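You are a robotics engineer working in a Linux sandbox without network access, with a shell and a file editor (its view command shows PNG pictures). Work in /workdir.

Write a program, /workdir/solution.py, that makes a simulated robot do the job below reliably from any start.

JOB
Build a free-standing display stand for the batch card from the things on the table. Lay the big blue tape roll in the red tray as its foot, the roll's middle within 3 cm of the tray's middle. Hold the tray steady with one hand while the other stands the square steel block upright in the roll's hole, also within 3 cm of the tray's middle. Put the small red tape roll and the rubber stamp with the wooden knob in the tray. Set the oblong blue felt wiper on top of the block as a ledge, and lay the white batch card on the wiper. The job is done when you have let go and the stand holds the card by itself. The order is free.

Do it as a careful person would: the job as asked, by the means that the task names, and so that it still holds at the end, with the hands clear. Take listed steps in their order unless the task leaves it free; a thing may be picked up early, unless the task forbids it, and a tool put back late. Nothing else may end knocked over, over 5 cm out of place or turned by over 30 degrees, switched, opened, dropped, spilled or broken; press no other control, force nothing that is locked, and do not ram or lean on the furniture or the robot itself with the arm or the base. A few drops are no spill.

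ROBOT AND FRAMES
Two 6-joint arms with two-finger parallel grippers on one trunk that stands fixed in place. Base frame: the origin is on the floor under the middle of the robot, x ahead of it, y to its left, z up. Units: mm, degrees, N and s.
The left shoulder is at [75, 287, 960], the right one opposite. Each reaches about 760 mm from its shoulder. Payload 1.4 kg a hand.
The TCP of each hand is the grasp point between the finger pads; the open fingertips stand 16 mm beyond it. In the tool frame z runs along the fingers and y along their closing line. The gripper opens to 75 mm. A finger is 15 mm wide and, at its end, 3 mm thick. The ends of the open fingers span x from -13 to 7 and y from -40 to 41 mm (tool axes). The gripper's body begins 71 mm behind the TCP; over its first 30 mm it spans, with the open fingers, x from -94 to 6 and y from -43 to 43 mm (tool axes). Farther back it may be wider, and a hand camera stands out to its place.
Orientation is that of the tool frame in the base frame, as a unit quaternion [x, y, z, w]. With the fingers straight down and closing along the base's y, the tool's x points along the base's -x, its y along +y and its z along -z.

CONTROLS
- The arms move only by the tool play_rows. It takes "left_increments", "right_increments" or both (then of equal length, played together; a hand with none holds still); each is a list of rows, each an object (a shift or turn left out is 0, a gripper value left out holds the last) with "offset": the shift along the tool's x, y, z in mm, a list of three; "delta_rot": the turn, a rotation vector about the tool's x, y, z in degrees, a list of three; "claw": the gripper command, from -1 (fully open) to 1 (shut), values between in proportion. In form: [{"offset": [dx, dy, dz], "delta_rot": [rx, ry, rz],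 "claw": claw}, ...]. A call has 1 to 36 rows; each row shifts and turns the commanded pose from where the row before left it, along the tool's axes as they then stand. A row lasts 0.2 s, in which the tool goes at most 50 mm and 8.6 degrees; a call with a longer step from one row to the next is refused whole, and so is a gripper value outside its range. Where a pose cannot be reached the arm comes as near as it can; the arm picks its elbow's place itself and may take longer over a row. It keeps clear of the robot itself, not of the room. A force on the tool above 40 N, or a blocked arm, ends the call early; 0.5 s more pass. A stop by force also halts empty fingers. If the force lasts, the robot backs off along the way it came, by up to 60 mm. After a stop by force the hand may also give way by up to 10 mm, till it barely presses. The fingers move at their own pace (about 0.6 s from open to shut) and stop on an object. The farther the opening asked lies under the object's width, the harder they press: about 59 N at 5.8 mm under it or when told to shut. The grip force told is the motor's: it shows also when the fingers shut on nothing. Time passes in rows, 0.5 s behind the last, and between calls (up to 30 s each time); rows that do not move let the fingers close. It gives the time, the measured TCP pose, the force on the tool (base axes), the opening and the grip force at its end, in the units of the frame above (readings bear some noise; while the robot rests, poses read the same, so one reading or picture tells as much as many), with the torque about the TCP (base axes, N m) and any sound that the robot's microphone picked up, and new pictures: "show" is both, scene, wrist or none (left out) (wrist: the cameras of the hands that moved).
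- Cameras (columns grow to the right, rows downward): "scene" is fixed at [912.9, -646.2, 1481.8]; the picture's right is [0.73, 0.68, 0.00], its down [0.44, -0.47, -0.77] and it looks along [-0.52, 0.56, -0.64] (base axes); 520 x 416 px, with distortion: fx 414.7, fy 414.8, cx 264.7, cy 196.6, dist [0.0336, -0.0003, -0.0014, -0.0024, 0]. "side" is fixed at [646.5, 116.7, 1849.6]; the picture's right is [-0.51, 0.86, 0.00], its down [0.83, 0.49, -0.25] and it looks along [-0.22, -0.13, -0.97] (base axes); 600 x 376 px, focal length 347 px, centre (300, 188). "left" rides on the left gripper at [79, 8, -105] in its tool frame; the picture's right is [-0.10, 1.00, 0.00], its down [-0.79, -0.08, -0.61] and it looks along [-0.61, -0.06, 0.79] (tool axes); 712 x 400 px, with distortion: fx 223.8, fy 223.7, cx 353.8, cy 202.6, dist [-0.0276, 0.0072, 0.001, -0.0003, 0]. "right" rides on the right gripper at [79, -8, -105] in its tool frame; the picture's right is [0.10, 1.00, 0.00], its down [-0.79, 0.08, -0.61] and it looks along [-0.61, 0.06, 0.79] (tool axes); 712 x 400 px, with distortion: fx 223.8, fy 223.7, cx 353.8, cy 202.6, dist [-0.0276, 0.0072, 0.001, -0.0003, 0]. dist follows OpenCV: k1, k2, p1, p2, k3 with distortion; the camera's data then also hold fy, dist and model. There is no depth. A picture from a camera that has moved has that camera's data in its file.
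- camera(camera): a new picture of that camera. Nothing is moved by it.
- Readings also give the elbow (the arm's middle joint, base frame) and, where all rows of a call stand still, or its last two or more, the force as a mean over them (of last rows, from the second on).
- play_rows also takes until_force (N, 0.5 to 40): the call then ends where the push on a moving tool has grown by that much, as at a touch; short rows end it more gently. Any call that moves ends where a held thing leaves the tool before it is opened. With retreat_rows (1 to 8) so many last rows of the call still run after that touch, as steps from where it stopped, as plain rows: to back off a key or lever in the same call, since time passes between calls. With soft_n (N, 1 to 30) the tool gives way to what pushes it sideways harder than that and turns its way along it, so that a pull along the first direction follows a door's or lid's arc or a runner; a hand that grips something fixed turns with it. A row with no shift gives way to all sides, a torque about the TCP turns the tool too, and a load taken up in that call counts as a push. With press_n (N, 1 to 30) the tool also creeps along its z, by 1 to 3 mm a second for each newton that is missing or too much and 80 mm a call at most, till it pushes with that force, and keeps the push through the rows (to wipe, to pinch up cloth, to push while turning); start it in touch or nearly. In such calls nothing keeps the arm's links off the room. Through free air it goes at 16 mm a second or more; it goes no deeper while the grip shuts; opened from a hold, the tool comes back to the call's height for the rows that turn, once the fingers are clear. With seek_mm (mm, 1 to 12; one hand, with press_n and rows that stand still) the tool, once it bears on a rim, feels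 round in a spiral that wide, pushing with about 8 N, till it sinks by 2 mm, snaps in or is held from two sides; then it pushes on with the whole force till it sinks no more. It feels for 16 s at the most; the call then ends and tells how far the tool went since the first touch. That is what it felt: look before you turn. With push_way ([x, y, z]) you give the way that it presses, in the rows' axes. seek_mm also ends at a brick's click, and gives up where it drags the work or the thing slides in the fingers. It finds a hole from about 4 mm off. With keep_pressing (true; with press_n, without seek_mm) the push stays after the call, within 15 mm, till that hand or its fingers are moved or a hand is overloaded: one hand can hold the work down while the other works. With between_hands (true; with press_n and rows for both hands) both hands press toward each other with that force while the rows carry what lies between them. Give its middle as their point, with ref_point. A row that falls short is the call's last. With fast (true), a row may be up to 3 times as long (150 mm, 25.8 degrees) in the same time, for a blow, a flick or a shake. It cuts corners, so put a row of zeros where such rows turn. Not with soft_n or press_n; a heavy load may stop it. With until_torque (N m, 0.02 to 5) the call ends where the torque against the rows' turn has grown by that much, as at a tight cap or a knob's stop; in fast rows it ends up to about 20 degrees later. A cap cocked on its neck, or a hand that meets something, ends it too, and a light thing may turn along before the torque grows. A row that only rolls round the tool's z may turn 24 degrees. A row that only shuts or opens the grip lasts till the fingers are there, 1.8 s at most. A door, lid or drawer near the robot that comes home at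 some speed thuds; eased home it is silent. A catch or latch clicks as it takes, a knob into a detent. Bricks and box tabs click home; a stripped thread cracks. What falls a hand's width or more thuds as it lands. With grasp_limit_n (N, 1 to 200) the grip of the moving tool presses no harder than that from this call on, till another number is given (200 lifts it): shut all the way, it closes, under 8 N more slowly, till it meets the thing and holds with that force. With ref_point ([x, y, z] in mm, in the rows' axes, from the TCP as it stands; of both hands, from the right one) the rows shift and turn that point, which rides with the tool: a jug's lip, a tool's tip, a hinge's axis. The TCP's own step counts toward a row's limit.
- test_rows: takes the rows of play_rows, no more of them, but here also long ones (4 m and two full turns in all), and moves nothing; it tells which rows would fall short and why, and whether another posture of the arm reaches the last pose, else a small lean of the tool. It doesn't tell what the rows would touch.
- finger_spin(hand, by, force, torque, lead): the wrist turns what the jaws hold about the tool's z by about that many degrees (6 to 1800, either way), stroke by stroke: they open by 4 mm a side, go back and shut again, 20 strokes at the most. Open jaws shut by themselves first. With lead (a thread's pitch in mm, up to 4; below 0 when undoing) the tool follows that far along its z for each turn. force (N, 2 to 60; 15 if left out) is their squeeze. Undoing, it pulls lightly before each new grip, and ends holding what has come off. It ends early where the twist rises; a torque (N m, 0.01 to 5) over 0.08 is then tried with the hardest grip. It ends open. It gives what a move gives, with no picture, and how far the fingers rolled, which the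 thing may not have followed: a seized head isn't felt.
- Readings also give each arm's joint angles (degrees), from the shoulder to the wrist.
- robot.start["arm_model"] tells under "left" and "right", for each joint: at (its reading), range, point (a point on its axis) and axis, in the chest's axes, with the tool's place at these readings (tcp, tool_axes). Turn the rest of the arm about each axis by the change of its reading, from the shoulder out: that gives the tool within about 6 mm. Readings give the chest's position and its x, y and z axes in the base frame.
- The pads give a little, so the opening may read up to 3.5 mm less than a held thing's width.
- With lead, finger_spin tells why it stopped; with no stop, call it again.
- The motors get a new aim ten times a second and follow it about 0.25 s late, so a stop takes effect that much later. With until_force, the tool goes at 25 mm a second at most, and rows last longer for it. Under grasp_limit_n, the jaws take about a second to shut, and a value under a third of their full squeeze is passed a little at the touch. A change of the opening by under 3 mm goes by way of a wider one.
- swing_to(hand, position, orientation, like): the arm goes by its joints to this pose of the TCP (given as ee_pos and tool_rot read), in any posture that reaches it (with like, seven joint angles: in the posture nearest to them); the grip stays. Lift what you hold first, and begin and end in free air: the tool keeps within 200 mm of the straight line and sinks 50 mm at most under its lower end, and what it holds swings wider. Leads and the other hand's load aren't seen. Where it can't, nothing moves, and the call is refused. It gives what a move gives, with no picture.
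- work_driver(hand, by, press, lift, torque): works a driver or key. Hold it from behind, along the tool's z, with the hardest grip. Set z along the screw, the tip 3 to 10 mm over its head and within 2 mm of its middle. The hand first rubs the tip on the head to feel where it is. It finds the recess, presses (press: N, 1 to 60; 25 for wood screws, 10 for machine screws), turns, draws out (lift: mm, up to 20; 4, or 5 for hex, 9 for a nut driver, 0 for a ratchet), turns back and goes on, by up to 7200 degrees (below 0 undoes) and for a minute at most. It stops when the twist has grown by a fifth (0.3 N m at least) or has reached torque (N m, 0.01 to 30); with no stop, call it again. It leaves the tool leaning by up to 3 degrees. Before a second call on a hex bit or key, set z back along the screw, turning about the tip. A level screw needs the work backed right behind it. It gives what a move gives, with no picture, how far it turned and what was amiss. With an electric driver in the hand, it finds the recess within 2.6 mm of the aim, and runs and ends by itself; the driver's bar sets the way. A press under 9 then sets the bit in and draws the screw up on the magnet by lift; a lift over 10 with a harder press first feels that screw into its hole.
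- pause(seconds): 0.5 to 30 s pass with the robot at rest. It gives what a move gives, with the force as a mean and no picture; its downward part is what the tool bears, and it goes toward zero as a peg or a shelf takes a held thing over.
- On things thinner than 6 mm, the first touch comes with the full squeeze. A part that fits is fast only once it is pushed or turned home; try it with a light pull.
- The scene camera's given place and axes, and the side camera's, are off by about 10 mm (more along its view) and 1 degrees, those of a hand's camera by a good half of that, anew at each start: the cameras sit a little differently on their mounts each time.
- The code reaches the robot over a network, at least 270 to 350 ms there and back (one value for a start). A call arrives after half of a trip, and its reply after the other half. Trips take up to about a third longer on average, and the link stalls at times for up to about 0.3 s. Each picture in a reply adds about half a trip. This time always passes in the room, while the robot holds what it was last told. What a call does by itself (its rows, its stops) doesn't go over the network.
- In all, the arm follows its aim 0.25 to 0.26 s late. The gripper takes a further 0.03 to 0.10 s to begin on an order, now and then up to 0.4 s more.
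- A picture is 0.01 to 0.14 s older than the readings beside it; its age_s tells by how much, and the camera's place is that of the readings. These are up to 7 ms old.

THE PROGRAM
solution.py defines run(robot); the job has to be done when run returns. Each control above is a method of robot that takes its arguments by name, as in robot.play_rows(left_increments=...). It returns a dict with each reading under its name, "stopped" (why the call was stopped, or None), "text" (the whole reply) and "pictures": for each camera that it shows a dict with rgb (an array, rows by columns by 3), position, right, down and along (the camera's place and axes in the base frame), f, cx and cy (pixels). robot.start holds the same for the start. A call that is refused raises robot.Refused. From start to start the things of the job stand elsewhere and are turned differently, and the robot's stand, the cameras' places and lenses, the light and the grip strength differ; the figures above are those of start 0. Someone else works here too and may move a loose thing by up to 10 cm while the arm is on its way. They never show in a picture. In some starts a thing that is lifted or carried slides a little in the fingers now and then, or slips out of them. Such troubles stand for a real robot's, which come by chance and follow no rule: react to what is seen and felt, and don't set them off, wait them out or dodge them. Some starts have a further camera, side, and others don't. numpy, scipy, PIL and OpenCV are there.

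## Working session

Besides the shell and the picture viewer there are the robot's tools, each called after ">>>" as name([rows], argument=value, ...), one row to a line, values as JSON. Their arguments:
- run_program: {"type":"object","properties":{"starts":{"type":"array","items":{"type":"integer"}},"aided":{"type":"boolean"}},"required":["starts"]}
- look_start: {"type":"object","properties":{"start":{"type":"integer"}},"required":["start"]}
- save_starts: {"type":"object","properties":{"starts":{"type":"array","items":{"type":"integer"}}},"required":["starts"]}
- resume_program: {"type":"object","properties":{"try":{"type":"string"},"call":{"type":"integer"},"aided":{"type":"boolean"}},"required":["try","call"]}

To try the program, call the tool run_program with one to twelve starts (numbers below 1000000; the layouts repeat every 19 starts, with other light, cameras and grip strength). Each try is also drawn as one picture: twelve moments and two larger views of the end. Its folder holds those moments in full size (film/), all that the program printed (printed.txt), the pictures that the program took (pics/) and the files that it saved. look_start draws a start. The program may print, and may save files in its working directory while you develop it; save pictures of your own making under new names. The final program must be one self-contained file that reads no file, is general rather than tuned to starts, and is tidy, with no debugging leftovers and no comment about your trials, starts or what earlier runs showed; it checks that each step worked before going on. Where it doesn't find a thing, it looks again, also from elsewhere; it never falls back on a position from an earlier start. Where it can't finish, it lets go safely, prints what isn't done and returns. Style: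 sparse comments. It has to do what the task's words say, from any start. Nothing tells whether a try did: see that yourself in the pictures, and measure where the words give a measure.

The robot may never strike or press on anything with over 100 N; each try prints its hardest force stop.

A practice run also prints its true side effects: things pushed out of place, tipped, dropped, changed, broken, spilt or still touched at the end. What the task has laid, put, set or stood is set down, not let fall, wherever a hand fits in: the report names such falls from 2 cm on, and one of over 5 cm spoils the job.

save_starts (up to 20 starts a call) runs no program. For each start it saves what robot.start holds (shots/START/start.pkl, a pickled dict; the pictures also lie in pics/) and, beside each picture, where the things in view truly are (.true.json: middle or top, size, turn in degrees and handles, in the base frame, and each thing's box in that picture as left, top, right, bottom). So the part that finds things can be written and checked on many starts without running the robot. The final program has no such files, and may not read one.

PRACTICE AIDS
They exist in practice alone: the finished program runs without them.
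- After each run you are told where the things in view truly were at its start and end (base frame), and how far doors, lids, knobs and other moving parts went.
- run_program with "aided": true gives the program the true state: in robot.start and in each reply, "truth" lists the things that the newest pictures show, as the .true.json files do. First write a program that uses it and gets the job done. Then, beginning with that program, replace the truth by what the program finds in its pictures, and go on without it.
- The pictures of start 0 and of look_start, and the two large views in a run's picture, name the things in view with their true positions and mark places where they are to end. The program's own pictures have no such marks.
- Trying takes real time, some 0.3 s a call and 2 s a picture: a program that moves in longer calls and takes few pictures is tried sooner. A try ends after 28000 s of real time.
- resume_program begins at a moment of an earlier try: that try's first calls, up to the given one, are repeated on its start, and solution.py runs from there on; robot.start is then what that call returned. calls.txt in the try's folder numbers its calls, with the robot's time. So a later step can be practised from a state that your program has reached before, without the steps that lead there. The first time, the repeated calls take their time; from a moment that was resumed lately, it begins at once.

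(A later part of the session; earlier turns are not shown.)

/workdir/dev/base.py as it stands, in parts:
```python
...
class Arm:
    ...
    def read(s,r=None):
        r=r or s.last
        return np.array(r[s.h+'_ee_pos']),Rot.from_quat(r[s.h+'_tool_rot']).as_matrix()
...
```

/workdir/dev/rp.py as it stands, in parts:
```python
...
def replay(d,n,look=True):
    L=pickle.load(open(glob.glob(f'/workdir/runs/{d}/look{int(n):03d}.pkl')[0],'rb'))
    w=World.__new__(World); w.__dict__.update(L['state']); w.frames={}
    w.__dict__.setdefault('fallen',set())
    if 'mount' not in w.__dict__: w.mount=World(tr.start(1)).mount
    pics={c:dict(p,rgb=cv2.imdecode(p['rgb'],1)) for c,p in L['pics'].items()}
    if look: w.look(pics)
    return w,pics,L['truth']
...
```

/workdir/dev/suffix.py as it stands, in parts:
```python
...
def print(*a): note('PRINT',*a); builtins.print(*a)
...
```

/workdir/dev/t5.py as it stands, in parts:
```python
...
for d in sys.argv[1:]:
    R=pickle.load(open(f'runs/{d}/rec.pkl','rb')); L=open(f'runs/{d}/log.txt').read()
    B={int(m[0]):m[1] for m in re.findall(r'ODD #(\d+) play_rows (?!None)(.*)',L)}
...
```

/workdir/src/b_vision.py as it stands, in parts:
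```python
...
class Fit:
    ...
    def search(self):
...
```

>>> run_program(starts=[0,2,3,9,12,5], aided=true)

```text
start 0: the program ran to its end; ended at 457 s after 268 calls; force stops 0; side effects: none; picture: runs/012_start0/film.png
truly, at the start (base frame, mm): masking tape middle [611.0, -241.0, 792.0], turned -179.0 degrees; reject tray middle [560.0, 13.0, 805.0], turned -82.0 degrees; height gauge block middle [588.0, 223.0, 825.0], turned 178.0 degrees; insulating tape middle [644.0, 359.0, 789.0], turned -70.0 degrees; rubber stamp middle [483.0, -458.0, 819.0], turned -151.0 degrees; felt wiper middle [423.0, -301.0, 801.0], turned -92.0 degrees; batch card middle [460.0, 290.0, 811.0], turned -90.0 degrees; main switch middle [475.0, -707.0, 852.0], turned to 0.0 degrees (shut -90.0, open 0.0); thermal paste tub middle [460.0, 290.0, 795.0], turned -90.0 degrees; feed start button middle [450.0, -780.0, 847.0], slid to -0.0 (shut 0.0, open 5.0); feed stop button middle [450.0, -840.0, 847.0], slid to -0.0 (shut 0.0, open 5.0)
truly, at the end (base frame, mm): masking tape middle [563.0, 13.0, 796.0], turned -162.0 degrees; reject tray middle [560.0, 12.0, 805.0], turned -81.0 degrees; height gauge block middle [563.0, 13.0, 829.0], turned 138.0 degrees; insulating tape middle [509.0, 100.0, 793.0], turned -81.0 degrees; rubber stamp middle [542.0, -99.0, 823.0], turned -111.0 degrees; felt wiper middle [564.0, 15.0, 896.0], turned -147.0 degrees; batch card middle [565.0, 15.0, 918.0], turned -117.0 degrees; thermal paste tub middle [460.0, 290.0, 795.0], turned -90.0 degrees; main switch middle [475.0, -707.0, 852.0], turned to 0.0 degrees (shut -90.0, open 0.0)
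truly, parts that move: main switch turns from -90 (shut) to 0 (open) degrees: 0 at the start, 0 to 0 on the way, 0 at the end; feed start button slides from 0 (shut) to 5 (open) mm: -0 at the start, -0 to -0 on the way, -0 at the end; feed stop button slides from 0 (shut) to 5 (open) mm: -0 at the start, -0 to -0 on the way, -0 at the end; pusher back button slides from 0 (shut) to 5 (open) mm: -0 at the start, -0 to -0 on the way, -0 at the end; stack press button slides from 0 (shut) to 5 (open) mm: -0 at the start, -0 to -0 on the way, -0 at the end; cell call button slides from 0 (shut) to 5 (open) mm: -0 at the start, -0 to -0 on the way, -0 at the end; clamp switch turns from -45 (shut) to 45 (open) degrees: -45 at the start, -45 to -45 on the way, -45 at the end; feed speed switch turns from -45 (shut) to 45 (open) degrees: -45 at the start, -45 to -45 on the way, -45 at the end
The stand holds the card.

start 2: the program ran to its end; ended at 458 s after 266 calls; force stops 0; side effects: none; picture: runs/012_start2/film.png
truly, at the start (base frame, mm): masking tape middle [582.0, -204.0, 792.0], turned 76.0 degrees; reject tray middle [557.0, 23.0, 805.0], turned 17.0 degrees; height gauge block middle [659.0, 215.0, 825.0], turned -162.0 degrees; insulating tape middle [584.0, 295.0, 789.0], turned 72.0 degrees; rubber stamp middle [537.0, -365.0, 819.0], turned -119.0 degrees; felt wiper middle [464.0, -203.0, 801.0], turned -89.0 degrees; batch card middle [460.0, 290.0, 811.0], turned -90.0 degrees; thermal paste tub middle [460.0, 290.0, 795.0], turned -90.0 degrees; main switch middle [475.0, -707.0, 852.0], turned to 0.0 degrees (shut -90.0, open 0.0); feed start button middle [450.0, -780.0, 847.0], slid to -0.0 (shut 0.0, open 5.0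)
truly, at the end (base frame, mm): masking tape middle [559.0, 24.0, 796.0], turned 102.0 degrees; reject tray middle [557.0, 23.0, 805.0], turned 17.0 degrees; height gauge block middle [560.0, 23.0, 829.0], turned 147.0 degrees; insulating tape middle [456.0, 33.0, 793.0], turned 41.0 degrees; rubber stamp middle [465.0, -47.0, 823.0], turned -74.0 degrees; felt wiper middle [560.0, 24.0, 896.0], turned -148.0 degrees; batch card middle [560.0, 23.0, 918.0], turned -94.0 degrees; thermal paste tub middle [460.0, 290.0, 795.0], turned -90.0 degrees; main switch middle [475.0, -707.0, 852.0], turned to 0.0 degrees (shut -90.0, open 0.0)
truly, parts that move: main switch turns from -90 (shut) to 0 (open) degrees: 0 at the start, 0 to 0 on the way, 0 at the end; feed start button slides from 0 (shut) to 5 (open) mm: -0 at the start, -0 to -0 on the way, -0 at the end; pusher back button slides from 0 (shut) to 5 (open) mm: -0 at the start, -0 to -0 on the way, -0 at the end; stack press button slides from 0 (shut) to 5 (open) mm: -0 at the start, -0 to -0 on the way, -0 at the end; cell call button slides from 0 (shut) to 5 (open) mm: -0 at the start, -0 to -0 on the way, -0 at the end; clamp switch turns from -45 (shut) to 45 (open) degrees: -45 at the start, -45 to -45 on the way, -45 at the end; feed speed switch turns from -45 (shut) to 45 (open) degrees: -45 at the start, -45 to -45 on the way, -45 at the end; feed stop button slides from 0 (shut) to 5 (open) mm: -0 at the start, -0 to -0 on the way, -0 at the end
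The stand holds the card.

start 3: the program ran to its end; ended at 547 s after 308 calls; force stops 0; side effects: none; picture: runs/012_start3/film.png
truly, at the start (base frame, mm): masking tape middle [555.0, -407.0, 792.0], turned -98.0 degrees; reject tray middle [465.0, -44.0, 805.0], turned 3.0 degrees; height gauge block middle [624.0, 128.0, 825.0], turned 178.0 degrees; insulating tape middle [540.0, 291.0, 789.0], turned -177.0 degrees; rubber stamp middle [527.0, -506.0, 819.0], turned -165.0 degrees; felt wiper middle [380.0, -351.0, 801.0], turned 56.0 degrees; batch card middle [410.0, 190.0, 811.0], turned -90.0 degrees; thermal paste tub middle [410.0, 190.0, 795.0], turned -90.0 degrees; main switch middle [425.0, -807.0, 852.0], turned to 0.0 degrees (shut -90.0, open 0.0)
truly, at the end (base frame, mm): masking tape middle [467.0, -44.0, 796.0], turned -53.0 degrees; reject tray middle [465.0, -44.0, 805.0], turned 3.0 degrees; height gauge block middle [467.0, -45.0, 829.0], turned 138.0 degrees; insulating tape middle [367.0, -11.0, 793.0], turned 136.0 degrees; rubber stamp middle [361.0, -87.0, 823.0], turned -97.0 degrees; felt wiper middle [466.0, -43.0, 896.0], turned 33.0 degrees; batch card middle [466.0, -43.0, 918.0], turned -122.0 degrees; thermal paste tub middle [410.0, 190.0, 795.0], turned -90.0 degrees; busbar middle [525.0, 563.0, 787.0], turned -87.0 degrees; mica board middle [415.0, 690.0, 781.0], turned -88.0 degrees; busbar middle [525.0, 619.0, 787.0], turned -93.0 degrees; busbar middle [573.0, 563.0, 787.0], turned -91.0 degrees; busbar tray middle [550.0, 620.0, 790.0], turned -90.0 degrees; busbar middle [573.0, 619.0, 787.0], turned -94.0 degrees; busbar middle [525.0, 675.0, 787.0], turned -94.0 degrees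; pusher back button middle [660.0, -430.0, 832.0], slid to -0.0 (shut 0.0, open 5.0)
truly, parts that move: main switch turns from -90 (shut) to 0 (open) degrees: 0 at the start, 0 to 0 on the way, 0 at the end; pusher back button slides from 0 (shut) to 5 (open) mm: -0 at the start, -0 to -0 on the way, -0 at the end; stack press button slides from 0 (shut) to 5 (open) mm: -0 at the start, -0 to -0 on the way, -0 at the end; cell call button slides from 0 (shut) to 5 (open) mm: -0 at the start, -0 to -0 on the way, -0 at the end; clamp switch turns from -45 (shut) to 45 (open) degrees: -45 at the start, -45 to -45 on the way, -45 at the end; middle cupboard right door turns from 0 (shut) to 110 (open) degrees: 0 at the start, 0 to 0 on the way, 0 at the end; middle cupboard left door turns from 0 (shut) to 110 (open) degrees: 0 at the start, 0 to 0 on the way, 0 at the end; stack pusher slides from 90 (shut) to -500 (open) mm: 0 at the start, 0 to 0 on the way, -0 at the end
Trouble: the block is not seen where it was
The stand holds the card.

start 9: the program ran to its end; ended at 732 s after 481 calls; force stops 0; side effects: none; picture: runs/012_start9/film.png
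truly, at the start (base frame, mm): masking tape middle [611.0, -321.0, 792.0], turned -21.0 degrees; reject tray middle [604.0, -62.0, 805.0], turned 87.0 degrees; height gauge block middle [555.0, 315.0, 825.0], turned 112.0 degrees; insulating tape middle [690.0, 389.0, 789.0], turned -119.0 degrees; rubber stamp middle [453.0, -511.0, 819.0], turned -82.0 degrees; felt wiper middle [441.0, -320.0, 801.0], turned -145.0 degrees; batch card middle [460.0, 240.0, 811.0], turned -90.0 degrees; thermal paste tub middle [460.0, 240.0, 795.0], turned -90.0 degrees; main switch middle [475.0, -757.0, 852.0], turned to 0.0 degrees (shut -90.0, open 0.0); feed start button middle [450.0, -830.0, 847.0], slid to -0.0 (shut 0.0, open 5.0)
truly, at the end (base frame, mm): masking tape middle [607.0, -60.0, 796.0], turned 10.0 degrees; reject tray middle [605.0, -61.0, 805.0], turned 87.0 degrees; height gauge block middle [606.0, -60.0, 829.0], turned 61.0 degrees; insulating tape middle [587.0, 49.0, 793.0], turned -103.0 degrees; rubber stamp middle [561.0, -155.0, 823.0], turned -33.0 degrees; felt wiper middle [610.0, -58.0, 896.0], turned -159.0 degrees; batch card middle [611.0, -60.0, 918.0], turned -64.0 degrees; thermal paste tub middle [460.0, 240.0, 795.0], turned -90.0 degrees; busbar middle [575.0, 613.0, 787.0], turned -87.0 degrees; main switch middle [475.0, -757.0, 852.0], turned to 0.0 degrees (shut -90.0, open 0.0)
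truly, parts that move: main switch turns from -90 (shut) to 0 (open) degrees: 0 at the start, 0 to 0 on the way, 0 at the end; feed start button slides from 0 (shut) to 5 (open) mm: -0 at the start, -0 to -0 on the way, -0 at the end; pusher back button slides from 0 (shut) to 5 (open) mm: -0 at the start, -0 to -0 on the way, -0 at the end; stack press button slides from 0 (shut) to 5 (open) mm: -0 at the start, -0 to -0 on the way, -0 at the end; cell call button slides from 0 (shut) to 5 (open) mm: -0 at the start, -0 to -0 on the way, -0 at the end; clamp switch turns from -45 (shut) to 45 (open) degrees: -45 at the start, -45 to -45 on the way, -45 at the end; feed speed switch turns from -45 (shut) to 45 (open) degrees: -45 at the start, -45 to -45 on the way, -45 at the end; middle cupboard right door turns from 0 (shut) to 110 (open) degrees: 0 at the start, 0 to 0 on the way, 0 at the end
Trouble: the left hand does not get to its place
Trouble: the left hand does not get to its place
The stand holds the card.

start 12: the program ran to its end; ended at 581 s after 335 calls; force stops 0; side effects: none; picture: runs/012_start12/film.png
truly, at the start (base frame, mm): masking tape middle [673.0, -347.0, 792.0], turned -9.0 degrees; reject tray middle [589.0, -141.0, 805.0], turned -8.0 degrees; height gauge block middle [676.0, 105.0, 825.0], turned -99.0 degrees; insulating tape middle [715.0, 231.0, 789.0], turned 105.0 degrees; rubber stamp middle [469.0, -570.0, 819.0], turned -147.0 degrees; felt wiper middle [536.0, -342.0, 801.0], turned -103.0 degrees; batch card middle [510.0, 190.0, 811.0], turned -90.0 degrees; thermal paste tub middle [510.0, 190.0, 795.0], turned -90.0 degrees
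truly, at the end (base frame, mm): masking tape middle [593.0, -138.0, 796.0], turned 21.0 degrees; reject tray middle [592.0, -139.0, 805.0], turned -8.0 degrees; height gauge block middle [593.0, -137.0, 829.0], turned -128.0 degrees; insulating tape middle [495.0, -169.0, 793.0], turned 107.0 degrees; rubber stamp middle [490.0, -88.0, 823.0], turned -78.0 degrees; felt wiper middle [595.0, -138.0, 896.0], turned -163.0 degrees; batch card middle [596.0, -137.0, 918.0], turned -69.0 degrees; thermal paste tub middle [510.0, 190.0, 795.0], turned -90.0 degrees
truly, parts that move: pusher back button slides from 0 (shut) to 5 (open) mm: -0 at the start, -0 to -0 on the way, -0 at the end; stack press button slides from 0 (shut) to 5 (open) mm: -0 at the start, -0 to -0 on the way, -0 at the end; cell call button slides from 0 (shut) to 5 (open) mm: -0 at the start, -0 to -0 on the way, -0 at the end; clamp switch turns from -45 (shut) to 45 (open) degrees: -45 at the start, -45 to -45 on the way, -45 at the end; main switch turns from -90 (shut) to 0 (open) degrees: 0 at the start, 0 to 0 on the way, 0 at the end; feed start button slides from 0 (shut) to 5 (open) mm: -0 at the start, -0 to -0 on the way, -0 at the end; middle cupboard right door turns from 0 (shut) to 110 (open) degrees: 0 at the start, 0 to 0 on the way, 0 at the end; stack pusher slides from 90 (shut) to -500 (open) mm: 0 at the start, 0 to 0 on the way, 0 at the end
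Trouble: no way to set the block down
The stand holds the card.

start 5: the program ran to its end; ended at 719 s after 424 calls; force stops 0; side effects: none; picture: runs/012_start5/film.png
truly, at the start (base frame, mm): masking tape middle [611.0, -291.0, 792.0], turned 99.0 degrees; reject tray middle [616.0, -25.0, 805.0], turned 87.0 degrees; height gauge block middle [592.0, 218.0, 825.0], turned 18.0 degrees; insulating tape middle [530.0, 341.0, 789.0], turned -18.0 degrees; rubber stamp middle [540.0, -493.0, 819.0], turned -152.0 degrees; felt wiper middle [483.0, -320.0, 801.0], turned -78.0 degrees; batch card middle [460.0, 240.0, 811.0], turned -90.0 degrees; thermal paste tub middle [460.0, 240.0, 795.0], turned -90.0 degrees; main switch middle [475.0, -757.0, 852.0], turned to 0.0 degrees (shut -90.0, open 0.0); feed start button middle [450.0, -830.0, 847.0], slid to -0.0 (shut 0.0, open 5.0)
truly, at the end (base frame, mm): masking tape middle [617.0, -26.0, 796.0], turned 78.0 degrees; reject tray middle [617.0, -27.0, 805.0], turned 88.0 degrees; height gauge block middle [618.0, -26.0, 829.0], turned -34.0 degrees; insulating tape middle [584.0, 70.0, 793.0], turned -50.0 degrees; rubber stamp middle [576.0, -133.0, 823.0], turned -112.0 degrees; felt wiper middle [619.0, -25.0, 896.0], turned 26.0 degrees; batch card middle [620.0, -25.0, 918.0], turned -119.0 degrees; thermal paste tub middle [460.0, 240.0, 795.0], turned -90.0 degrees; busbar middle [575.0, 613.0, 787.0], turned -87.0 degrees; main switch middle [475.0, -757.0, 852.0], turned to 0.0 degrees (shut -90.0, open 0.0)
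truly, parts that move: main switch turns from -90 (shut) to 0 (open) degrees: 0 at the start, 0 to 0 on the way, 0 at the end; feed start button slides from 0 (shut) to 5 (open) mm: -0 at the start, -0 to -0 on the way, -0 at the end; pusher back button slides from 0 (shut) to 5 (open) mm: -0 at the start, -0 to -0 on the way, -0 at the end; stack press button slides from 0 (shut) to 5 (open) mm: -0 at the start, -0 to -0 on the way, -0 at the end; cell call button slides from 0 (shut) to 5 (open) mm: -0 at the start, -0 to -0 on the way, -0 at the end; clamp switch turns from -45 (shut) to 45 (open) degrees: -45 at the start, -45 to -45 on the way, -45 at the end; feed speed switch turns from -45 (shut) to 45 (open) degrees: -45 at the start, -45 to -45 on the way, -45 at the end; middle cupboard right door turns from 0 (shut) to 110 (open) degrees: 0 at the start, 0 to 0 on the way, 0 at the end
Trouble: the left hand does not get to its place
Trouble: the block has left the fingers
Trouble: stopped in row 1 (left hand): the held thing left the tool; the commanded pose is now the measured one
The stand holds the card.
```

```bash
cd /workdir && cat > dev/lg.py <<'E'
import sys,re,glob
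# lg.py RUN before after [filter-thing] : context around each trouble
d=glob.glob('/workdir/runs/'+sys.argv[1])[0]; b,a=int(sys.argv[2]),int(sys.argv[3]); keep=sys.argv[4].split(',') if len(sys.argv)>4 else []
pat=sys.argv[5] if len(sys.argv)>5 else 'PRINT Trouble'
L=open(d+'/log.txt').read().split('\n'); out=[]
for l in L:
    if l.startswith('  L'):
        it=re.findall(r'\w\w:[\w ]{4,5} [\d.]+/\d+/\d+!?',l); l=l[:6]+' '+' '.join(i for i in it if any(k in i for k in keep))
    elif l.startswith('     err'):
        out[-1]+=' | '+' '.join(i for i in re.findall(r'[\w ]{3,5}\([^)]*\)',l) if any(k in i for k in keep)); continue
    out.append(re.sub(r'\[ ','[',re.sub(' +',' ',l)))
show=sorted({j for i,l in enumerate(out) if re.search(pat,l) for j in range(max(i-b,0),min(i+a+1,len(out)))}); p=-2
for j in show:
    if j!=p+1: print('--')
    print(out[j][:210]); p=j
E
python dev/lg.py 012_start3 12 1 block; python dev/lg.py 012_start9 24 1 block,blue | head -30;  python dev/lg.py 012_start12 14 1 block; grep -E "best" runs/012_start12/log.txt | head -12
```

```text
--
#186 t332.7 right 9 pos [376 -352 849] q [-13 15 118 40 19 -63] lag [-0.2 -0.3 0.2 -0.3 0.1 -0. ] mm [-0.1 0.5 -0.5] F [1 0 -2] gap 23.0
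 L56  | block(-2,-1,0|0)
 .. best ('right', 'wiper', 0.0, 'tilt 20', [32, 38, 70, 51, 1, 3]) 0.0s
>> set_down ['right', 'wiper', 'block']
#188 t340.0 right 27 pos [459 -43 953] q [32 38 60 62 2 3] lag [0.1 0.2 -0.7 0.1 -0.2 -0.1] mm [-1.8 -1.7 -1.9] F [-4 -4 -2] gap 23.0
 L57 sc:block 0.56/91/0 ri:block 0.90/67/0 | block(-2,-1,0|0)
#192 t344.0 right 5 pos [462 -40 942] q [32 38 63 58 1 3] lag [-0.2 -0.5 0.6 -0.4 0.3 -0.1] mm [0.2 0.8 -1.3] F [3 1 -2] gap 23.0
 L58 ri:block 0.86/67/0 | block(-2,-1,0|0)
 .. close_in [-0.4 0.6 1.5 0.1 0.1 -0.2] 0.2s
#194 t346.8 right 6 pos [462 -41 920] q [32 37 69 52 1 4] lag [0.1 0.3 0.1 -0.1 -0.1 -0.2] mm [0.3 0.3 2.9] F [4 3 0] gap 23.0
 L59  | block(-2,-1,0|0)
 L60 sc:block 0.45/59/0! le:block 0.46/83/0! | block(-2,-1,0|0)
PRINT Trouble: the block is not seen where it was
>> free_hands []
--
>> set_down ['left', 'block', 'blue roll']
#79 t157.0 left swing pos [560 313 881] q [-4 27 106 2 20 -15] lag [-29.8 40.7 -76.3 33. -19.8 16.5] mm [-55.3 379.7 -18.5] F [-7 2 -9] gap 39.9
#80 t158.1 left swing pos [572 292 884] q [-6 28 102 3 19 -14] lag [-27.8 38.9 -72.8 31.8 -18.8 15.6] mm [-42.6 358.8 -15. ] F [-1 0 -12] gap 39.9
#81 t159.1 left swing pos [591 257 893] q [-9 31 96 6 17 -12] lag [-24.6 36.2 -66.4 28.7 -16.6 13.7] mm [-24.4 322.2 -6.1] F [-13 2 -10] gap 39.9
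#82 t160.2 left swing pos [608 207 904] q [-13 35 87 11 14 -10] lag [-20.5 32.5 -57.6 23.9 -13.7 11.7] mm [-7. 272.3 5.1] F [-12 2 -12] gap 39.9
#83 t161.3 left swing pos [619 144 915] q [-18 39 77 16 11 -8] lag [-15.6 28.1 -47.8 18.9 -10.2 9.2] mm [4. 210.4 15.7] F [-13 4 -12] gap 39.9
#84 t162.5 left swing pos [621 80 927] q [-23 44 67 21 7 -5] lag [-10.6 23.6 -37.4 13.5 -6.6 6.3] mm [5.6 146. 27.9] F [-15 5 -12] gap 39.9
#85 t163.6 left swing pos [610 17 936] q [-28 48 57 26 4 -2] lag [-5.4 19.2 -27.7 8.4 -3.9 3.4] mm [-4.5 83.2 36.7] F [-3 -1 -11] gap 39.9
#86 t164.7 left swing pos [595 -35 947] q [-32 52 47 32 1 0] lag [-1.3 15.1 -17.8 3. -0.8 1.2] mm [-19. 31.3 48.5] F [5 -5 -10] gap 39.9
#87 t165.8 left swing pos [601 -57 927] q [-34 60 38 34 1 2] lag [0. 7.9 -8.7 0.6 -0.1 0.2] mm [-13.9 9.2 28.1] F [-13 9 -13] gap 39.9
#88 t166.9 left swing pos [612 -64 906] q [-34 66 30 36 1 2] lag [0. 1.2 -0.6 -0.9 -0.1 0.2] mm [-3.1 2. 6.5] F [-7 5 -11] gap 39.9
#89 t167.9 left swing pos [614 -65 898] q [-34 68 28 36 1 2] lag [-0.1 -0.7 1.5 -1.3 -0. 0.2] mm [-0.5 1.3 -1.2] F [-10 5 -10] gap 39.9
 L28 sc:blue 0.91/164/0 sc:block 0.57/50/0 le:blue 0.99/433/2 le:block 0.87/357/0 | blue (-3,-3,0|0) block(-2,-4,0|-0)
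#93 t170.9 left swing pos [612 -66 879] q [-34 66 38 29 0 2] lag [0.1 0. -1.8 1.2 0.1 -0.3] mm [-2.2 -0.2 -9.2] F [9 -6 -14] gap 39.9
 L29 le:blue 0.99/547/1 le:block 0.85/359/0 | blue (-3,-3,0|0) block(-3,-4,0|0)
#95 t172.5 left swing pos [615 -68 890] q [-34 64 38 28 0 2] lag [0.1 -0.3 0.4 0.3 0.2 -0.3] mm [0.5 -2.5 0. ] F [14 -10 -11] gap 39.9
#96 t173.5 left swing pos [616 -65 900] q [-34 63 39 27 1 1] lag [0. 1. -0.5 0.7 -0.4 0.1] mm [1.9 -0.3 9.3] F [2 -1 -12] gap 39.9
 L30 le:blue 0.99/402/0 le:block 0.94/358/0 | blue (-3,-3,0|0) block(-3,-4,-0|-0)
#98 t175.2 left swing pos [615 -64 895] q [-33 64 38 28 0 1] lag [-0.1 0.3 0.3 -0. 0.4 0.1] mm [1. -0.9 5.5] F [-13 8 -11] gap 39.9
 L31 le:blue 0.98/430/0 le:block 0.91/358/0 | blue (-3,-3,0|0) block(-3,-4,-1|-0)
#100 t176.8 left swing pos [615 -63 883] q [-34 64 39 27 1 1] lag [0.1 -0.7 0.2 0.1 -0.2 -0.1] mm [0.1 -0.5 -5.9] F [-5 3 -8] gap 39.9
 L32 le:blue 1.00/538/0 le:block 0.92/358/0 | blue (-3,-3,0|0) block(-2,-4,0|-0)
#102 t178.4 left swing pos [614 -60 883] q [-33 64 39 28 1 1] lag [-0.1 -0.3 -0.1 -0.5 -0. 0. ] mm [-1.1 2.5 -5.7] F [8 -6 -12] gap 39.9
 L33 le:blue 0.96/541/2 le:block 0.85/357/0 | blue (-3,-3,0|0) block(-2,-3,-0|-0)
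PRINT Trouble: the left hand does not get to its place
>> free_hands []
--
 L53 sc:blue 0.96/171/0 sc:block 0.73/59/0 si:blue 0.74/43/0 le:blue 1.00/377/0 le:block 0.85/372/0 | blue (-3,-3,0|0) block(-3,-4,-0|0)
#200 t314.4 left swing pos [612 -66 904] q [-35 62 40 27 5 -3] lag [0.3 1.5 -0.5 0.2 0.2 -0.1] mm [-1.5 -3.4 13.5] F [1 -2 -8] gap 40.0
--
 .. close_in [1.7 -2. -0. 0.2 0.4 0.2] 0.1s
#64 t145.5 left 7 pos [676 105 856] q [-19 54 71 -2 7 -1] lag [-0. -0. -0.1 -0.1 -0.1 0.1] mm [-0.6 0.6 -1. ] F [-6 1 0] gap 74.8
 L24 le:block 0.76/527/0 | block(5,7,0|-1)
 .. close_in [1.1 1.1 0. -0.2 0.1 -0.2] 0.1s
#66 t148.1 left 3 pos [678 104 859] q [-19 54 71 -3 7 -1] lag [0. -0. 0.1 0.9 0.3 -0.3] mm [2.6 -1.5 2.9] F [-4 1 2] gap 39.8
#67 t149.3 left swing pos [679 104 861] q [-19 54 71 -3 7 -1] lag [0. 0.1 0.1 1. 0.2 -0.3] mm [3.1 -1.3 4.4] F [-5 0 -1] gap 39.8
#68 t150.3 left swing pos [679 104 862] q [-19 54 71 -3 7 -1] lag [-0.1 0.2 0.1 1. 0.2 -0.4] mm [3.6 -0.2 5.5] F [-8 2 -4] gap 39.8
#69 t151.4 left swing pos [680 104 863] q [-19 54 71 -3 7 -1] lag [-0.1 0.3 0.2 1. 0.2 -0.4] mm [4.2 -0.4 7.3] F [-12 3 -6] gap 39.8
#70 t152.6 left swing pos [680 104 865] q [-19 54 71 -3 8 -1] lag [-0.1 0.4 0.2 1.2 -0. -0.3] mm [5. -0.2 9. ] F [-5 2 -8] gap 39.8
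#71 t153.7 left swing pos [680 105 867] q [-19 54 70 -3 8 -1] lag [-0.1 -2.6 -2.2 6.4 -0.1 -0.5] mm [5.6 -0.4 -24.3] F [-1 0 -16] gap 39.8
#72 t154.8 left swing pos [679 106 884] q [-19 52 69 1 7 -1] lag [-0.1 -0.8 -1. 3. 0. -0.5] mm [3.7 -0. -6.5] F [-10 3 -14] gap 39.8
#73 t155.9 left swing pos [679 106 894] q [-19 51 68 2 7 -1] lag [-0.1 -0.1 0.1 1.1 0. -0.5] mm [3.7 -0. 3.3] F [-1 1 -15] gap 39.8
 L25 le:block 0.83/384/1 | block(5,7,-0|-1)
 .. best ('left', 'block', 100.0, 'tilt 53', [-40, 72, 32, 20, -3, 6]) 0.0s
PRINT Trouble: no way to set the block down
>> free_hands []
  .. best ('left', 'blue roll', 100.0, 'tilt 50', [-39, 72, 42, 15, 11, -6]) 0.0s
  .. best ('right', 'blue roll', 0.4, 'tilt 30', [13, 49, 77, 23, -8, 16]) 0.1s
  .. best ('right', 'blue roll', 0.0, 'tilt 31', [13, 49, 76, 23, -5, 11]) 0.1s
  .. best ('left', 'block', 1.1, 'tilt 55', [-42, 68, 43, 12, 6, -1]) 0.1s
  .. best ('right', 'block', 100.0, 'tilt 25', [17, 54, 55, 44, 1, 1]) 0.0s
  .. best ('right', 'tray', 0.5, 'tilt 45', [16, 17, 135, -16, -17, 20]) 0.1s
  .. best ('left', 'block', 100.0, 'tilt 53', [-40, 72, 32, 20, -3, 6]) 0.0s
  .. best ('left', 'block', 1.3, 'tilt 55', [-42, 68, 42, 13, 6, 0]) 0.1s
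  .. best ('right', 'block', 100.0, 'tilt 25', [17, 55, 55, 45, 1, 2]) 0.0s
  .. best ('right', 'tray', 0.5, 'tilt 45', [16, 18, 134, -16, -16, 20]) 0.1s
  .. best ('left', 'block', 3.2, 'tilt 53', [-40, 70, 35, 18, 2, 3]) 0.0s
  .. best ('left', 'red roll', 0.9, 'tilt 45', [-52, 65, 51, 21, 23, -21]) 0.1s
```

```bash
cd /workdir && python dev/lg.py 012_start5 16 3 block; grep FIND runs/012_start5/log.txt | cut -c1-150
```

```text
--
 L26 sc:block 0.75/37/0 le:block 0.82/315/0 | block(5,-1,1|1)
#87 t169.9 left swing pos [615 -34 909] q [-32 56 50 23 2 -1] lag [-0.1 0.2 1.1 -0.9 -0.6 0.1] mm [2.1 1.4 7.7] F [-10 7 -11] gap 40.2
#88 t171.0 left swing pos [612 -37 903] q [-32 56 51 23 2 0] lag [-0.1 -0.1 0.5 -0.5 0.4 -0. ] mm [-0.2 -0.5 1.2] F [4 -2 -8] gap 40.2
 L27 le:block 0.89/315/0 | block(5,-1,1|0)
 .. close_in [-0.4 -1.8 -0.6 0.5 0.7 0.3] 0.2s
#90 t172.7 left swing pos [611 -36 892] q [-32 57 53 21 2 0] lag [0. 0.3 3.5 -4.7 0.2 -0.1] mm [-1.7 0.3 15.5] F [-4 3 -9] gap 40.2
#91 t173.8 left swing pos [613 -35 872] q [-32 57 56 16 2 0] lag [0. -0.3 -0.3 0.5 -0.4 -0.1] mm [0.4 1. -3.8] F [-8 5 -9] gap 40.2
 L28 le:block 0.68/195/0 | block(5,-2,1|1)
#93 t175.6 left swing pos [612 -34 876] q [-32 56 58 15 1 0] lag [-0.1 0.1 -0. -0.2 0.4 0. ] mm [-0.5 0.5 0.3] F [16 -12 -13] gap 40.2
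 L29 le:block 0.71/201/0 | block(5,-2,2|0)
#95 t177.4 left swing pos [615 -33 884] q [-31 55 59 14 2 0] lag [-0.1 0.5 -0. 0. -0.1 0. ] mm [1.3 0.5 5.9] F [14 -9 -12] gap 40.2
 L30 le:block 0.75/233/1 | block(5,-1,1|1)
#97 t179.2 left swing pos [616 -33 879] q [-31 56 57 15 2 0] lag [-0.1 0. -0. 0.4 0.2 0. ] mm [1.5 0.2 1.1] F [-17 10 -11] gap 40.2
 L31 le:block 0.77/220/0 | block(5,-2,1|1)
#99 t180.9 left swing pos [612 -34 874] q [-32 56 58 15 2 0] lag [0.1 -0.2 0.1 -0.1 -0.2 -0. ] mm [-0.5 -1. -1.5] F [16 -10 -12] gap 40.2
 L32 le:block 0.59/187/0 | block(5,-3,2|1)
PRINT Trouble: the left hand does not get to its place
>> free_hands []
#101 t182.7 left swing pos [612 -34 874] q [-32 56 58 15 2 0] lag [0.1 -0. -0.1 0.1 -0. -0. ] mm [-0.3 -0.3 -0.5] F [10 -6 -12] gap 40.2
#102 t183.8 left swing pos [612 -33 882] q [-32 56 57 16 2 0] lag [0. -1.2 -4.9 6.2 -0.1 -0. ] mm [0.6 -0.5 -30.8] F [10 -6 -14] gap 40.2
--
 L50 le:block 0.80/455/0 | block(4,-1,0|-0)
 .. close_in [-0.6 -0.1 0.1 0.1 0.1 0.2] 0.4s
#173 t299.4 left 3 pos [593 214 859] q [-14 37 93 6 22 -22] lag [-0. -0. 0. -0. -0. 0.1] mm [0. 0.5 -0.2] F [-1 -1 1] gap 39.9
#174 t300.5 left swing pos [593 215 860] q [-14 37 93 6 22 -22] lag [-0. 0.2 0. -0. -0.1 0.1] mm [0.4 0.7 1.7] F [-5 1 -3] gap 39.9
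#175 t301.6 left swing pos [594 215 862] q [-14 37 93 6 22 -22] lag [-0. 0.3 0. 0.1 -0.1 0.1] mm [0.9 0.5 2.8] F [4 -2 -5] gap 39.9
#176 t302.6 left swing pos [594 215 862] q [-14 37 93 6 22 -22] lag [-0. 0.4 0.1 -0. -0.1 0.1] mm [1.2 0.5 4.1] F [-5 1 -9] gap 39.9
#177 t303.7 left swing pos [596 214 865] q [-14 37 93 6 22 -22] lag [-0. 0.4 0.1 0.4 -0.2 0.2] mm [2.6 0.3 5.1] F [-4 0 -13] gap 39.9
#178 t304.8 left swing pos [595 214 866] q [-14 37 93 6 22 -22] lag [-0.1 -2.7 -2.8 6.2 -0.2 0.2] mm [3. 0.3 -27.8] F [8 -3 -14] gap 39.9
#179 t305.9 left swing pos [595 214 886] q [-14 35 91 9 22 -22] lag [-0.1 -0.8 -1.3 3.2 -0.2 0.2] mm [3.4 0.2 -8. ] F [-1 1 -15] gap 39.9
#180 t306.9 left swing pos [594 214 895] q [-14 34 90 11 22 -22] lag [-0.1 0.2 -0.4 1.2 -0.2 0.2] mm [2.3 0.5 2.1] F [4 -2 -15] gap 39.9
 L51 le:block 0.95/313/1 | block(3,-1,1|-1)
 .. best ('left', 'block', 0.0, 'tilt 46', [-31, 57, 57, 16, -1, 3]) 0.0s
>> set_down ['left', 'block', 'blue roll']
#182 t308.9 left swing pos [591 215 906] q [-14 32 90 13 22 -22] lag [-16.9 22.7 -39.9 11.6 -23.3 25.2] mm [-20.9 248.9 -10.1] F [1 -1 -14] gap 39.9
#183 t310.0 left swing pos [582 218 940] q [-14 28 90 17 22 -22] lag [-16.9 27.3 -39.4 7.2 -23.3 25.2] mm [-30.3 251.3 23.8] F [-1 0 -16] gap 39.9
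#184 t311.7 left swing pos [620 186 1015] q [-16 27 82 12 21 -20] lag [-14.9 28.4 -32.1 12.3 -21.8 22.3] mm [7.2 219. 99.1] F [4 -1 0] gap 0.0
PRINT Trouble: the block has left the fingers
>> free_hands []
>> let_go ['right', 'tray']
#185 t313.6 right 3 pos [576 -187 818] q [13 57 57 47 -7 14] lag [0. -0.2 -0.6 0.6 0. -0.2] mm [-1. -0.2 -4.2] F [-1 0 0] gap 35.6
 ODD #185 play_rows stopped in row 1 (left hand): the held thing left the tool; the commanded pose is now the measured one []
PRINT Trouble: stopped in row 1 (left hand): the held thing left the tool; the commanded pose is now the measured one
>> free_hands []
#186 t318.6 left 20 pos [253 409 1008] q [26 -12 108 73 -3 28] lag [0.1 -0.9 0.1 -0.5 -0.6 -0.2] mm [-1.5 0.9 -2.7] F [3 1 2] gap 0.0
#187 t323.8 right 21 pos [251 -398 1007] q [-24 -12 108 75 2 -25] lag [0.2 0. -0.1 -0.2 0. 0.2] mm [-1.7 -0.3 -0.5] F [0 2 0] gap 35.6
FIND tray new [(1.43, [631, -32, 780], 0), (1.43, [604, -19, 780], 0), (1.43, [604, -19, 780], 0), (1.43, [631, -32, 780], 0)] 2.0s
FIND blue roll new [(1.39, [616, -295, 780], 0), (1.38, [616, -295, 780], 0), (-0.79, [744, -114, 780], 0), (-0.82, [523, -317, 780], 0)] 0.4s
FIND red roll new [(0.94, [534, 339, 780], 0), (-0.13, [558, 112, 780], 0), (-0.14, [704, 102, 780], 0), (-0.19, [545, -158, 780], 0)] 0.4s
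FIND wiper new [(0.59, [488, -320, 780], 0), (0.59, [488, -324, 780], 0), (0.58, [488, -328, 780], 0), (0.28, [487, -315, 780], 0)] 0.9s
FIND stamp new [(0.4, [546, -498, 780], 0), (0.02, [545, -496, 780], 0), (-0.08, [546, -491, 780], 0), (-0.12, [522, 330, 780], 0)] 0.7s
FIND tray was 4.35 [] 0.1s
FIND blue roll was 3.79 [] 0.1s
FIND red roll was 3.59 [] 0.1s
FIND wiper was 2.29 [] 0.1s
FIND stamp was 1.64 [] 0.1s
FIND machine new [(1.53, [719, -440, 780], 0), (1.27, [728, -446, 780], 0), (-1.27, [720, -580, 780], 0), (-1.49, [710, -560, 780], 0)] 0.8s
FIND card new [(4.21, [466, 237, 810], 0), (4.18, [464, 239, 810], 0), (4.18, [464, 239, 810], 0), (4.16, [466, 237, 810], 0)] 13.8s
FIND block new [(0.88, [597, 219, 780], 0), (-0.1, [796, 399, 780], 0), (-0.15, [799, 382, 780], 0), (-0.3, [359, -114, 780], 0)] 10.0s
FIND tray was 4.40 [] 0.1s
FIND blue roll was 3.78 [] 0.1s
FIND red roll was 3.30 [] 0.1s
FIND wiper was 2.28 [] 0.1s
FIND stamp was 1.53 [] 0.1s
FIND machine was 1.32 [] 0.0s
FIND card was 4.40 [] 0.1s
FIND block was 0.71 [] 0.1s
FIND tray was 4.21 [] 0.1s
FIND blue roll was 4.60 [] 0.1s
FIND red roll was 3.74 [] 0.1s
FIND wiper was 2.31 [] 0.1s
FIND stamp was 1.35 [] 0.1s
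FIND machine was 1.50 [] 0.0s
FIND card was 4.20 [] 0.1s
FIND block new [(0.81, [610, 188, 780], 2), (-0.01, [416, 228, 780], 8), (-0.1, [395, 277, 780], 2), (-0.44, [376, 17, 779], 2)] 10.0s
```

```bash
cd /workdir && for d in runs/012*; do echo $d $(stat -c %y $d/look001.pkl | cut -c12-19) $(stat -c %y $d/film.png | cut -c12-19) $(ls $d/L*.jpg | wc -l) $(grep END $d/log.txt); done; grep -h "REFUSED" runs/012*/log.txt | head; cat > dev/st.py <<'E'
import sys,re,glob,numpy as np
# quality of fits by thing and camera, in / before the tray
Q={}
for d in sorted(glob.glob('/workdir/runs/'+sys.argv[1])):
    for l in open(d+'/log.txt'):
        if l.startswith('  L'):
            for c,m,q,n,s in re.findall(r'(\w\w):([\w ]{4,5}) ([\d.]+)/(\d+)/(\d+)',l):
                Q.setdefault((m,c if c[0]=='s' else 'near' if int(n)>250 else 'far'),[]).append(float(q))
for m in sorted({k[0] for k in Q}):
    print('%-6s'%m,' | '.join('%s n%d %.2f %.2f %.2f'%(c,len(Q[m,c]),*np.percentile(Q[m,c],[2,10,50])) for c in('sc','si','near','far') if (m,c) in Q))
E
python dev/st.py '012*'; python dev/lg.py 012_start9 0 42 card,wiper ">> pick \['left', 'card" | sed -E 's/ q \[.*mm/ mm/'
```

```text
runs/012_start0 15:51:50 00:00:00 131 END cpu 56.982977771
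runs/012_start12 15:52:40 00:00:00 155 END cpu 64.62658437
runs/012_start2 15:52:36 00:00:00 130 END cpu 56.012219679
runs/012_start3 15:51:50 00:00:00 154 END cpu 65.213996737
runs/012_start5 15:51:50 00:00:00 189 END cpu 84.969059513
runs/012_start9 15:51:50 00:00:00 200 END cpu 77.229479973
block  sc n135 0.42 0.47 0.63 | si n94 0.14 0.24 0.62 | near n133 0.62 0.72 0.83 | far n252 0.00 0.49 0.72
blue   sc n157 0.74 0.82 0.91 | si n145 0.07 0.31 0.80 | near n313 0.68 0.83 0.96 | far n133 0.00 0.45 0.95
card   sc n153 0.64 0.75 0.96 | si n150 0.75 0.77 0.94 | near n118 0.00 0.73 0.98 | far n141 0.00 0.00 0.97
left   near n143 0.65 0.68 0.76
machi  sc n153 0.08 0.81 0.93 | si n151 0.39 0.81 0.90 | far n181 0.00 0.00 0.71
red r  sc n140 0.33 0.52 0.87 | si n126 0.28 0.70 0.87 | near n80 0.82 0.90 0.95 | far n227 0.50 0.71 1.00
right  near n88 0.70 0.75 0.83
stamp  sc n122 0.63 0.74 0.91 | si n134 0.57 0.83 0.94 | near n95 0.63 0.66 0.77 | far n151 0.45 0.62 0.79
tray   sc n159 0.91 0.94 0.98 | si n159 0.94 0.96 0.99 | near n514 0.57 0.72 0.86 | far n65 0.14 0.71 0.84
wiper  sc n139 0.52 0.78 0.97 | si n125 0.29 0.81 1.00 | near n136 0.59 0.66 0.84 | far n185 0.50 0.65 0.92
--
>> pick ['left', 'card']
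>> grasp ['left', 'card']
#439 t667.3 left 23 pos [396 353 829] mm [1.7 0.8 -0.7] F [-1 -4 2] gap 27.0
 L119 sc:wiper 1.00/71/0 sc:card 0.95/153/0 si:wiper 0.87/42/0 si:card 0.75/142/0 le:wiper 0.50/152/0 le:card 0.96/302/3 | wiper(-4,-4,-0|-0)  card(-3,-2,-0|-0)
#443 t671.3 left 7 pos [410 316 817] mm [-1.5 -1.4 -2.3] F [2 3 -2] gap 27.0
 L120 le:wiper 0.55/166/0 le:card 0.96/328/0 | wiper(-4,-4,-0|-0)  card(-3,-2,-0|-0)
 .. close_in [1.6 2.5 0.5 0. -0.1 -0.7] 0.2s
#445 t674.1 left 7 pos [430 291 812] mm [2.6 0.4 3. ] F [0 1 1] gap 27.0
 L121 le:wiper 0.59/173/0 le:card 0.85/388/0 | wiper(-4,-4,-0|-0)  card(-3,-2,-0|-0)
#447 t676.3 left 4 pos [425 289 808] mm [-2. -0.5 -0.2] F [0 1 2] gap 27.0
 L122 le:wiper 0.58/171/0 le:card 0.82/341/0 | wiper(-4,-4,-0|-0)  card(-3,-2,-0|-0)
#449 t678.5 left 4 pos [428 290 807] mm [0.6 -0. -1.5] F [-1 -2 0] gap 27.0
 L123 le:wiper 0.62/174/0 le:card 0.81/343/0 | wiper(-4,-4,-0|-0)  card(-3,-2,-0|-0)
 .. close_in [-0.5 1.5 1. -0.2 0.1 -0.2] 0.5s
#451 t682.0 left 3 pos [431 289 817] mm [2.1 -1.1 10.4] F [1 2 1] gap 3.5
#452 t683.2 left 2 pos [431 289 817] mm [2.1 -1.1 10.4] F [1 3 2] gap 3.5
#453 t685.8 left 9 pos [429 290 842] mm [0.7 -0.6 0.7] F [2 0 -3] gap 1.9
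 L124 le:wiper 0.51/174/1 le:card 0.05/235/1! | wiper(-4,-4,-0|0)  card(-2,-1,-3|-1)
 .. best ('left', 'card', 0.7, 'tilt 90', [-28, 49, 111, -70, -4, -89]) 0.0s
>> set_down ['left', 'card', 'wiper']
#455 t694.7 left 36 pos [558 -32 989] mm [-0.8 -2.6 28.1] F [-4 2 4] gap 1.6
#456 t696.9 left 7 pos [561 -31 961] mm [2. -1.8 0.2] F [-2 2 2] gap 1.6
 L125 sc:wiper 0.65/37/0 sc:card 0.96/133/1 si:wiper 0.26/27/0! si:card 0.97/127/0 le:wiper 0.83/342/2 le:card 0.00/243/0! ri:wiper 0.79/275/0 ri:card 0.97/251/1 | wiper(-4,-4,-0|-0)  card(-3,-3,1|-0)
#461 t701.1 left 5 pos [562 -24 947] mm [0.2 1.2 0.2] F [0 0 2] gap 1.6
 L126 le:wiper 0.77/343/3 le:card 0.00/243/0! ri:wiper 0.75/275/0 ri:card 0.98/250/0 | wiper(-4,-4,-0|-0)  card(-3,-3,1|-0)
 .. close_in [-0.5 0.1 -0.4 -0.2 -0.1 -0.2] 0.3s
#464 t704.4 left 6 pos [562 -25 918] mm [-0.1 0.7 -2.5] F [-3 2 3] gap 1.6
 L127 le:wiper 0.84/316/0 le:card 0.00/242/0! ri:wiper 0.65/178/0 ri:card 0.99/268/0 | wiper(-4,-4,-0|-0)  card(-4,-3,1|-0)
#467 t707.3 left 4 pos [562 -26 920] mm [0. -0.2 -1.4] F [-3 1 2] gap 1.6
 L128 le:wiper 0.80/316/0 le:card 0.00/236/0! ri:wiper 0.66/186/0 ri:card 0.99/268/0 | wiper(-4,-3,-0|-0)  card(-3,-3,1|-0)
 .. close_in [-0.4 1.2 0.8 -0. 0. 0.1] 0.8s
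#470 t710.5 left 6 pos [561 -26 915] mm [-0.4 -0.6 2.8] F [-3 1 3] gap 1.6
#471 t711.7 left 2 pos [563 -27 915] mm [1.8 -0.6 1.9] F [-3 3 3] gap 1.6
>> let_go ['left', 'card']
#472 t714.2 left 3 pos [563 -27 915] mm [1.3 -1.5 3. ] F [0 0 0] gap 26.7
#473 t717.4 left 12 pos [508 10 913] mm [0.9 -0.2 -1.7] F [2 -1 -4] gap 26.7
 L129 sc:card 0.95/149/0 si:wiper 0.21/30/0! si:card 0.95/140/1 le:wiper 0.56/262/1 le:card 0.00/241/0! ri:wiper 0.68/168/0 ri:card 0.98/324/9 | wiper(-5,-4,-0|-0)  card(-3,-3,-0|-0)
>> free_hands []
#478 t726.0 left 26 pos [262 399 1007] mm [0.2 -2.5 -0.9] F [1 -1 -2] gap 26.7
#479 t730.6 right 18 pos [265 -393 1006] mm [0.1 1.3 -0.3] F [3 -1 2] gap 74.6
 L130 sc:card 0.96/149/1 si:wiper 0.19/27/0! si:card 0.96/140/0 | wiper(-4,-4,-0|-0)  card(-3,-4,-0|-1)
PRINT The stand holds the card.
END cpu 77.229479973
```

```bash
cd /workdir && for d in runs/012*; do echo $d $(for f in look001.pkl look010.pkl look030.pkl look060.pkl rec.pkl; do stat -c %y $d/$f | cut -c12-19; done); done; uptime; ls runs/012_start0 | grep -v -E "^L|look"; python dev/lg.py 012_start0 0 60 blue,tray ">> pick \['right', 'blue" | sed -E 's/ q \[.*mm/ mm/' | head -48
```

```text
runs/012_start0 15:51:50 15:54:34 15:58:14 16:03:41 16:11:00
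runs/012_start12 15:52:40 15:54:52 15:58:42 16:05:30 16:16:55
runs/012_start2 15:52:36 15:54:56 15:58:59 16:03:51 16:10:22
runs/012_start3 15:51:50 15:54:28 15:58:48 16:04:44 16:15:00
runs/012_start5 15:51:50 15:54:31 15:58:44 16:06:42 16:25:39
runs/012_start9 15:51:50 15:54:30 15:58:39 16:05:52 16:28:50
 16:32:05 up  3:09,  0 users,  load average: 0.14, 0.13, 0.18
calls.txt
film
film.png
log.txt
pics
printed.txt
rec.pkl
solution.py
--
>> pick ['right', 'blue roll']
>> grasp ['right', 'blue roll']
#17 t67.0 right 21 pos [570 -209 851] mm [-4.5 0.3 -1.8] F [-5 -1 0] gap 47.8
 L9 s sc:tray 0.91/250/0 sc:blue 1.00/296/0 si:tray 0.98/350/0 si:blue 0.80/128/0 ri:tray 0.94/582/2 ri:blue 1.00/683/0 | blue (4,-2,0|0)  tray(5,-1,0|0)
#21 t71.2 right 7 pos [589 -202 819] mm [1.5 -1.3 -0.1] F [-7 -2 2] gap 47.8
 L10 ri:tray 0.75/514/0 ri:blue 0.98/736/2 | blue (4,-2,0|0)  tray(5,-1,-0|0)
 .. close_in [0.1 -1.3 0.8 0.3 0.1 -0.1] 0.1s
#23 t74.1 right 7 pos [595 -198 789] mm [-1.6 0.3 -0.2] F [-7 -1 1] gap 47.8
 L11 ri:tray 0.73/439/0 ri:blue 0.93/692/5 | blue (4,-2,0|0)  tray(5,-1,-0|0)
 .. close_in [1.3 0.4 -1.5 -0.2 0.1 0.1] 0.1s
#25 t76.5 right 3 pos [596 -198 790] mm [1.3 -0. 0.6] F [-3 -1 2] gap 17.1
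#26 t77.9 right 3 pos [598 -196 790] mm [3.1 1.3 0.9] F [-6 0 0] gap 17.1
#27 t80.6 right 9 pos [596 -197 823] mm [0.1 0.6 -1.4] F [0 0 -3] gap 17.1
 L12 ri:tray 0.72/408/0 ri:blue 0.96/653/1 | blue (4,-2,-2|0)  tray(5,-1,-0|0)
 .. best ('right', 'blue roll', 0.0, 'tilt 35', [35, 66, 48, 37, 2, -4]) 0.1s
>> set_down ['right', 'blue roll', 'tray']
#29 t87.8 right 27 pos [540 42 843] mm [-0.1 0.9 1.9] F [-2 -3 0] gap 17.1
 L13 sc:tray 0.93/299/0 sc:blue 0.95/198/1 si:tray 0.97/308/0 si:blue 0.90/140/0 ri:tray 0.73/382/4 ri:blue 0.89/654/0 | blue (5,-0,-0|0)  tray(5,-0,-0|0)
#33 t91.5 right 5 pos [540 40 828] mm [-1.9 -2.3 -2.2] F [-6 -3 0] gap 17.1
 L14 ri:tray 0.78/498/2 ri:blue 0.86/654/0 | blue (4,-2,-0|0)  tray(5,-0,-0|1)
#35 t93.7 right 4 pos [540 41 828] mm [-1.1 -1. -2. ] F [-5 -3 -1] gap 17.1
 L15 ri:tray 0.80/491/2 ri:blue 0.87/657/0 | blue (5,-1,0|0)  tray(5,-0,-0|1)
#37 t96.2 right 4 pos [544 43 830] mm [0.6 1.3 -0.2] F [-2 0 0] gap 17.1
 L16 ri:tray 0.85/437/1 ri:blue 0.90/658/0 | blue (5,-1,0|0)  tray(5,-0,-0|1)
 .. close_in [-0. 1.1 0.2 -0.2 0.1 -0. ] 0.4s
#39 t98.9 right 6 pos [545 41 808] mm [0.8 -0.9 3.7] F [0 1 1] gap 17.1
 L17 ri:tray 0.87/499/2 ri:blue 0.88/658/0 | blue (3,-3,0|0)  tray(5,-0,-0|1)
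#41 t101.1 right 4 pos [542 42 804] mm [0.5 0. 0.7] F [-6 -5 -1] gap 17.1
 L18 ri:tray 0.81/493/1 ri:blue 0.87/575/0 | blue (4,-1,1|0)  tray(5,-0,-0|0)
 .. close_in [-0.1 -0.8 0.1 -0. -0.2 -0. ] 0.3s
#43 t103.8 right 6 pos [543 43 797] mm [0.8 0.2 1.3] F [-5 -4 1] gap 17.1
#44 t105.2 right 3 pos [542 42 796] mm [0.1 -0.1 0.5] F [0 -2 3] gap 17.1
>> let_go ['right', 'blue roll']
#45 t106.8 right 3 pos [542 42 794] mm [-0.5 -0.5 -1.6] F [-1 -1 1] gap 48.1
#46 t110.1 right 12 pos [526 30 855] mm [-0.6 -0.9 -2.6] F [5 4 0] gap 48.1
 L19 sc:tray 0.91/301/0 sc:blue 0.87/232/0 si:tray 0.98/305/0 si:blue 0.94/155/0 ri:tray 0.84/574/2 ri:blue 0.98/742/6 | blue (3,-1,0|0)  tray(4,-1,-0|0)
>> transfer ['block']
 .. best ('left', 'block', 1.9, 'tilt 50', [-33, 44, 85, 1, 13, -10]) 0.1s
 .. best ('right', 'block', 100.0, 'tilt 40', [31, 60, 49, 37, -2, 1]) 0.0s
#50 t117.9 right 23 pos [256 -384 1006] mm [-0.5 1.9 -0.5] F [3 0 2] gap 48.1
>> hold_tray ['right']
 .. best ('right', 'tray', 0.0, 'tilt 20', [17, 52, 66, 48, -3, 7]) 0.1s
>> grasp ['right', 'tray']
#51 t123.0 right 20 pos [510 -164 883] mm [-4.8 -1. -0.9] F [-6 -2 -1] gap 36.1
 L20 sc:tray 0.93/279/0 sc:blue 0.80/232/0 si:tray 0.96/322/0 si:blue 0.99/203/0 ri:tray 0.92/743/0 ri:blue 0.95/499/2 | blue (3,-1,0|0)  tray(4,-1,-0|0)
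#55 t127.2 right 7 pos [523 -162 848] mm [2.2 1.2 1. ] F [1 0 2] gap 36.1
 L21 ri:tray 0.94/636/1 ri:blue 0.89/564/1 | blue (3,-1,0|0)  tray(4,-1,-0|0)
```

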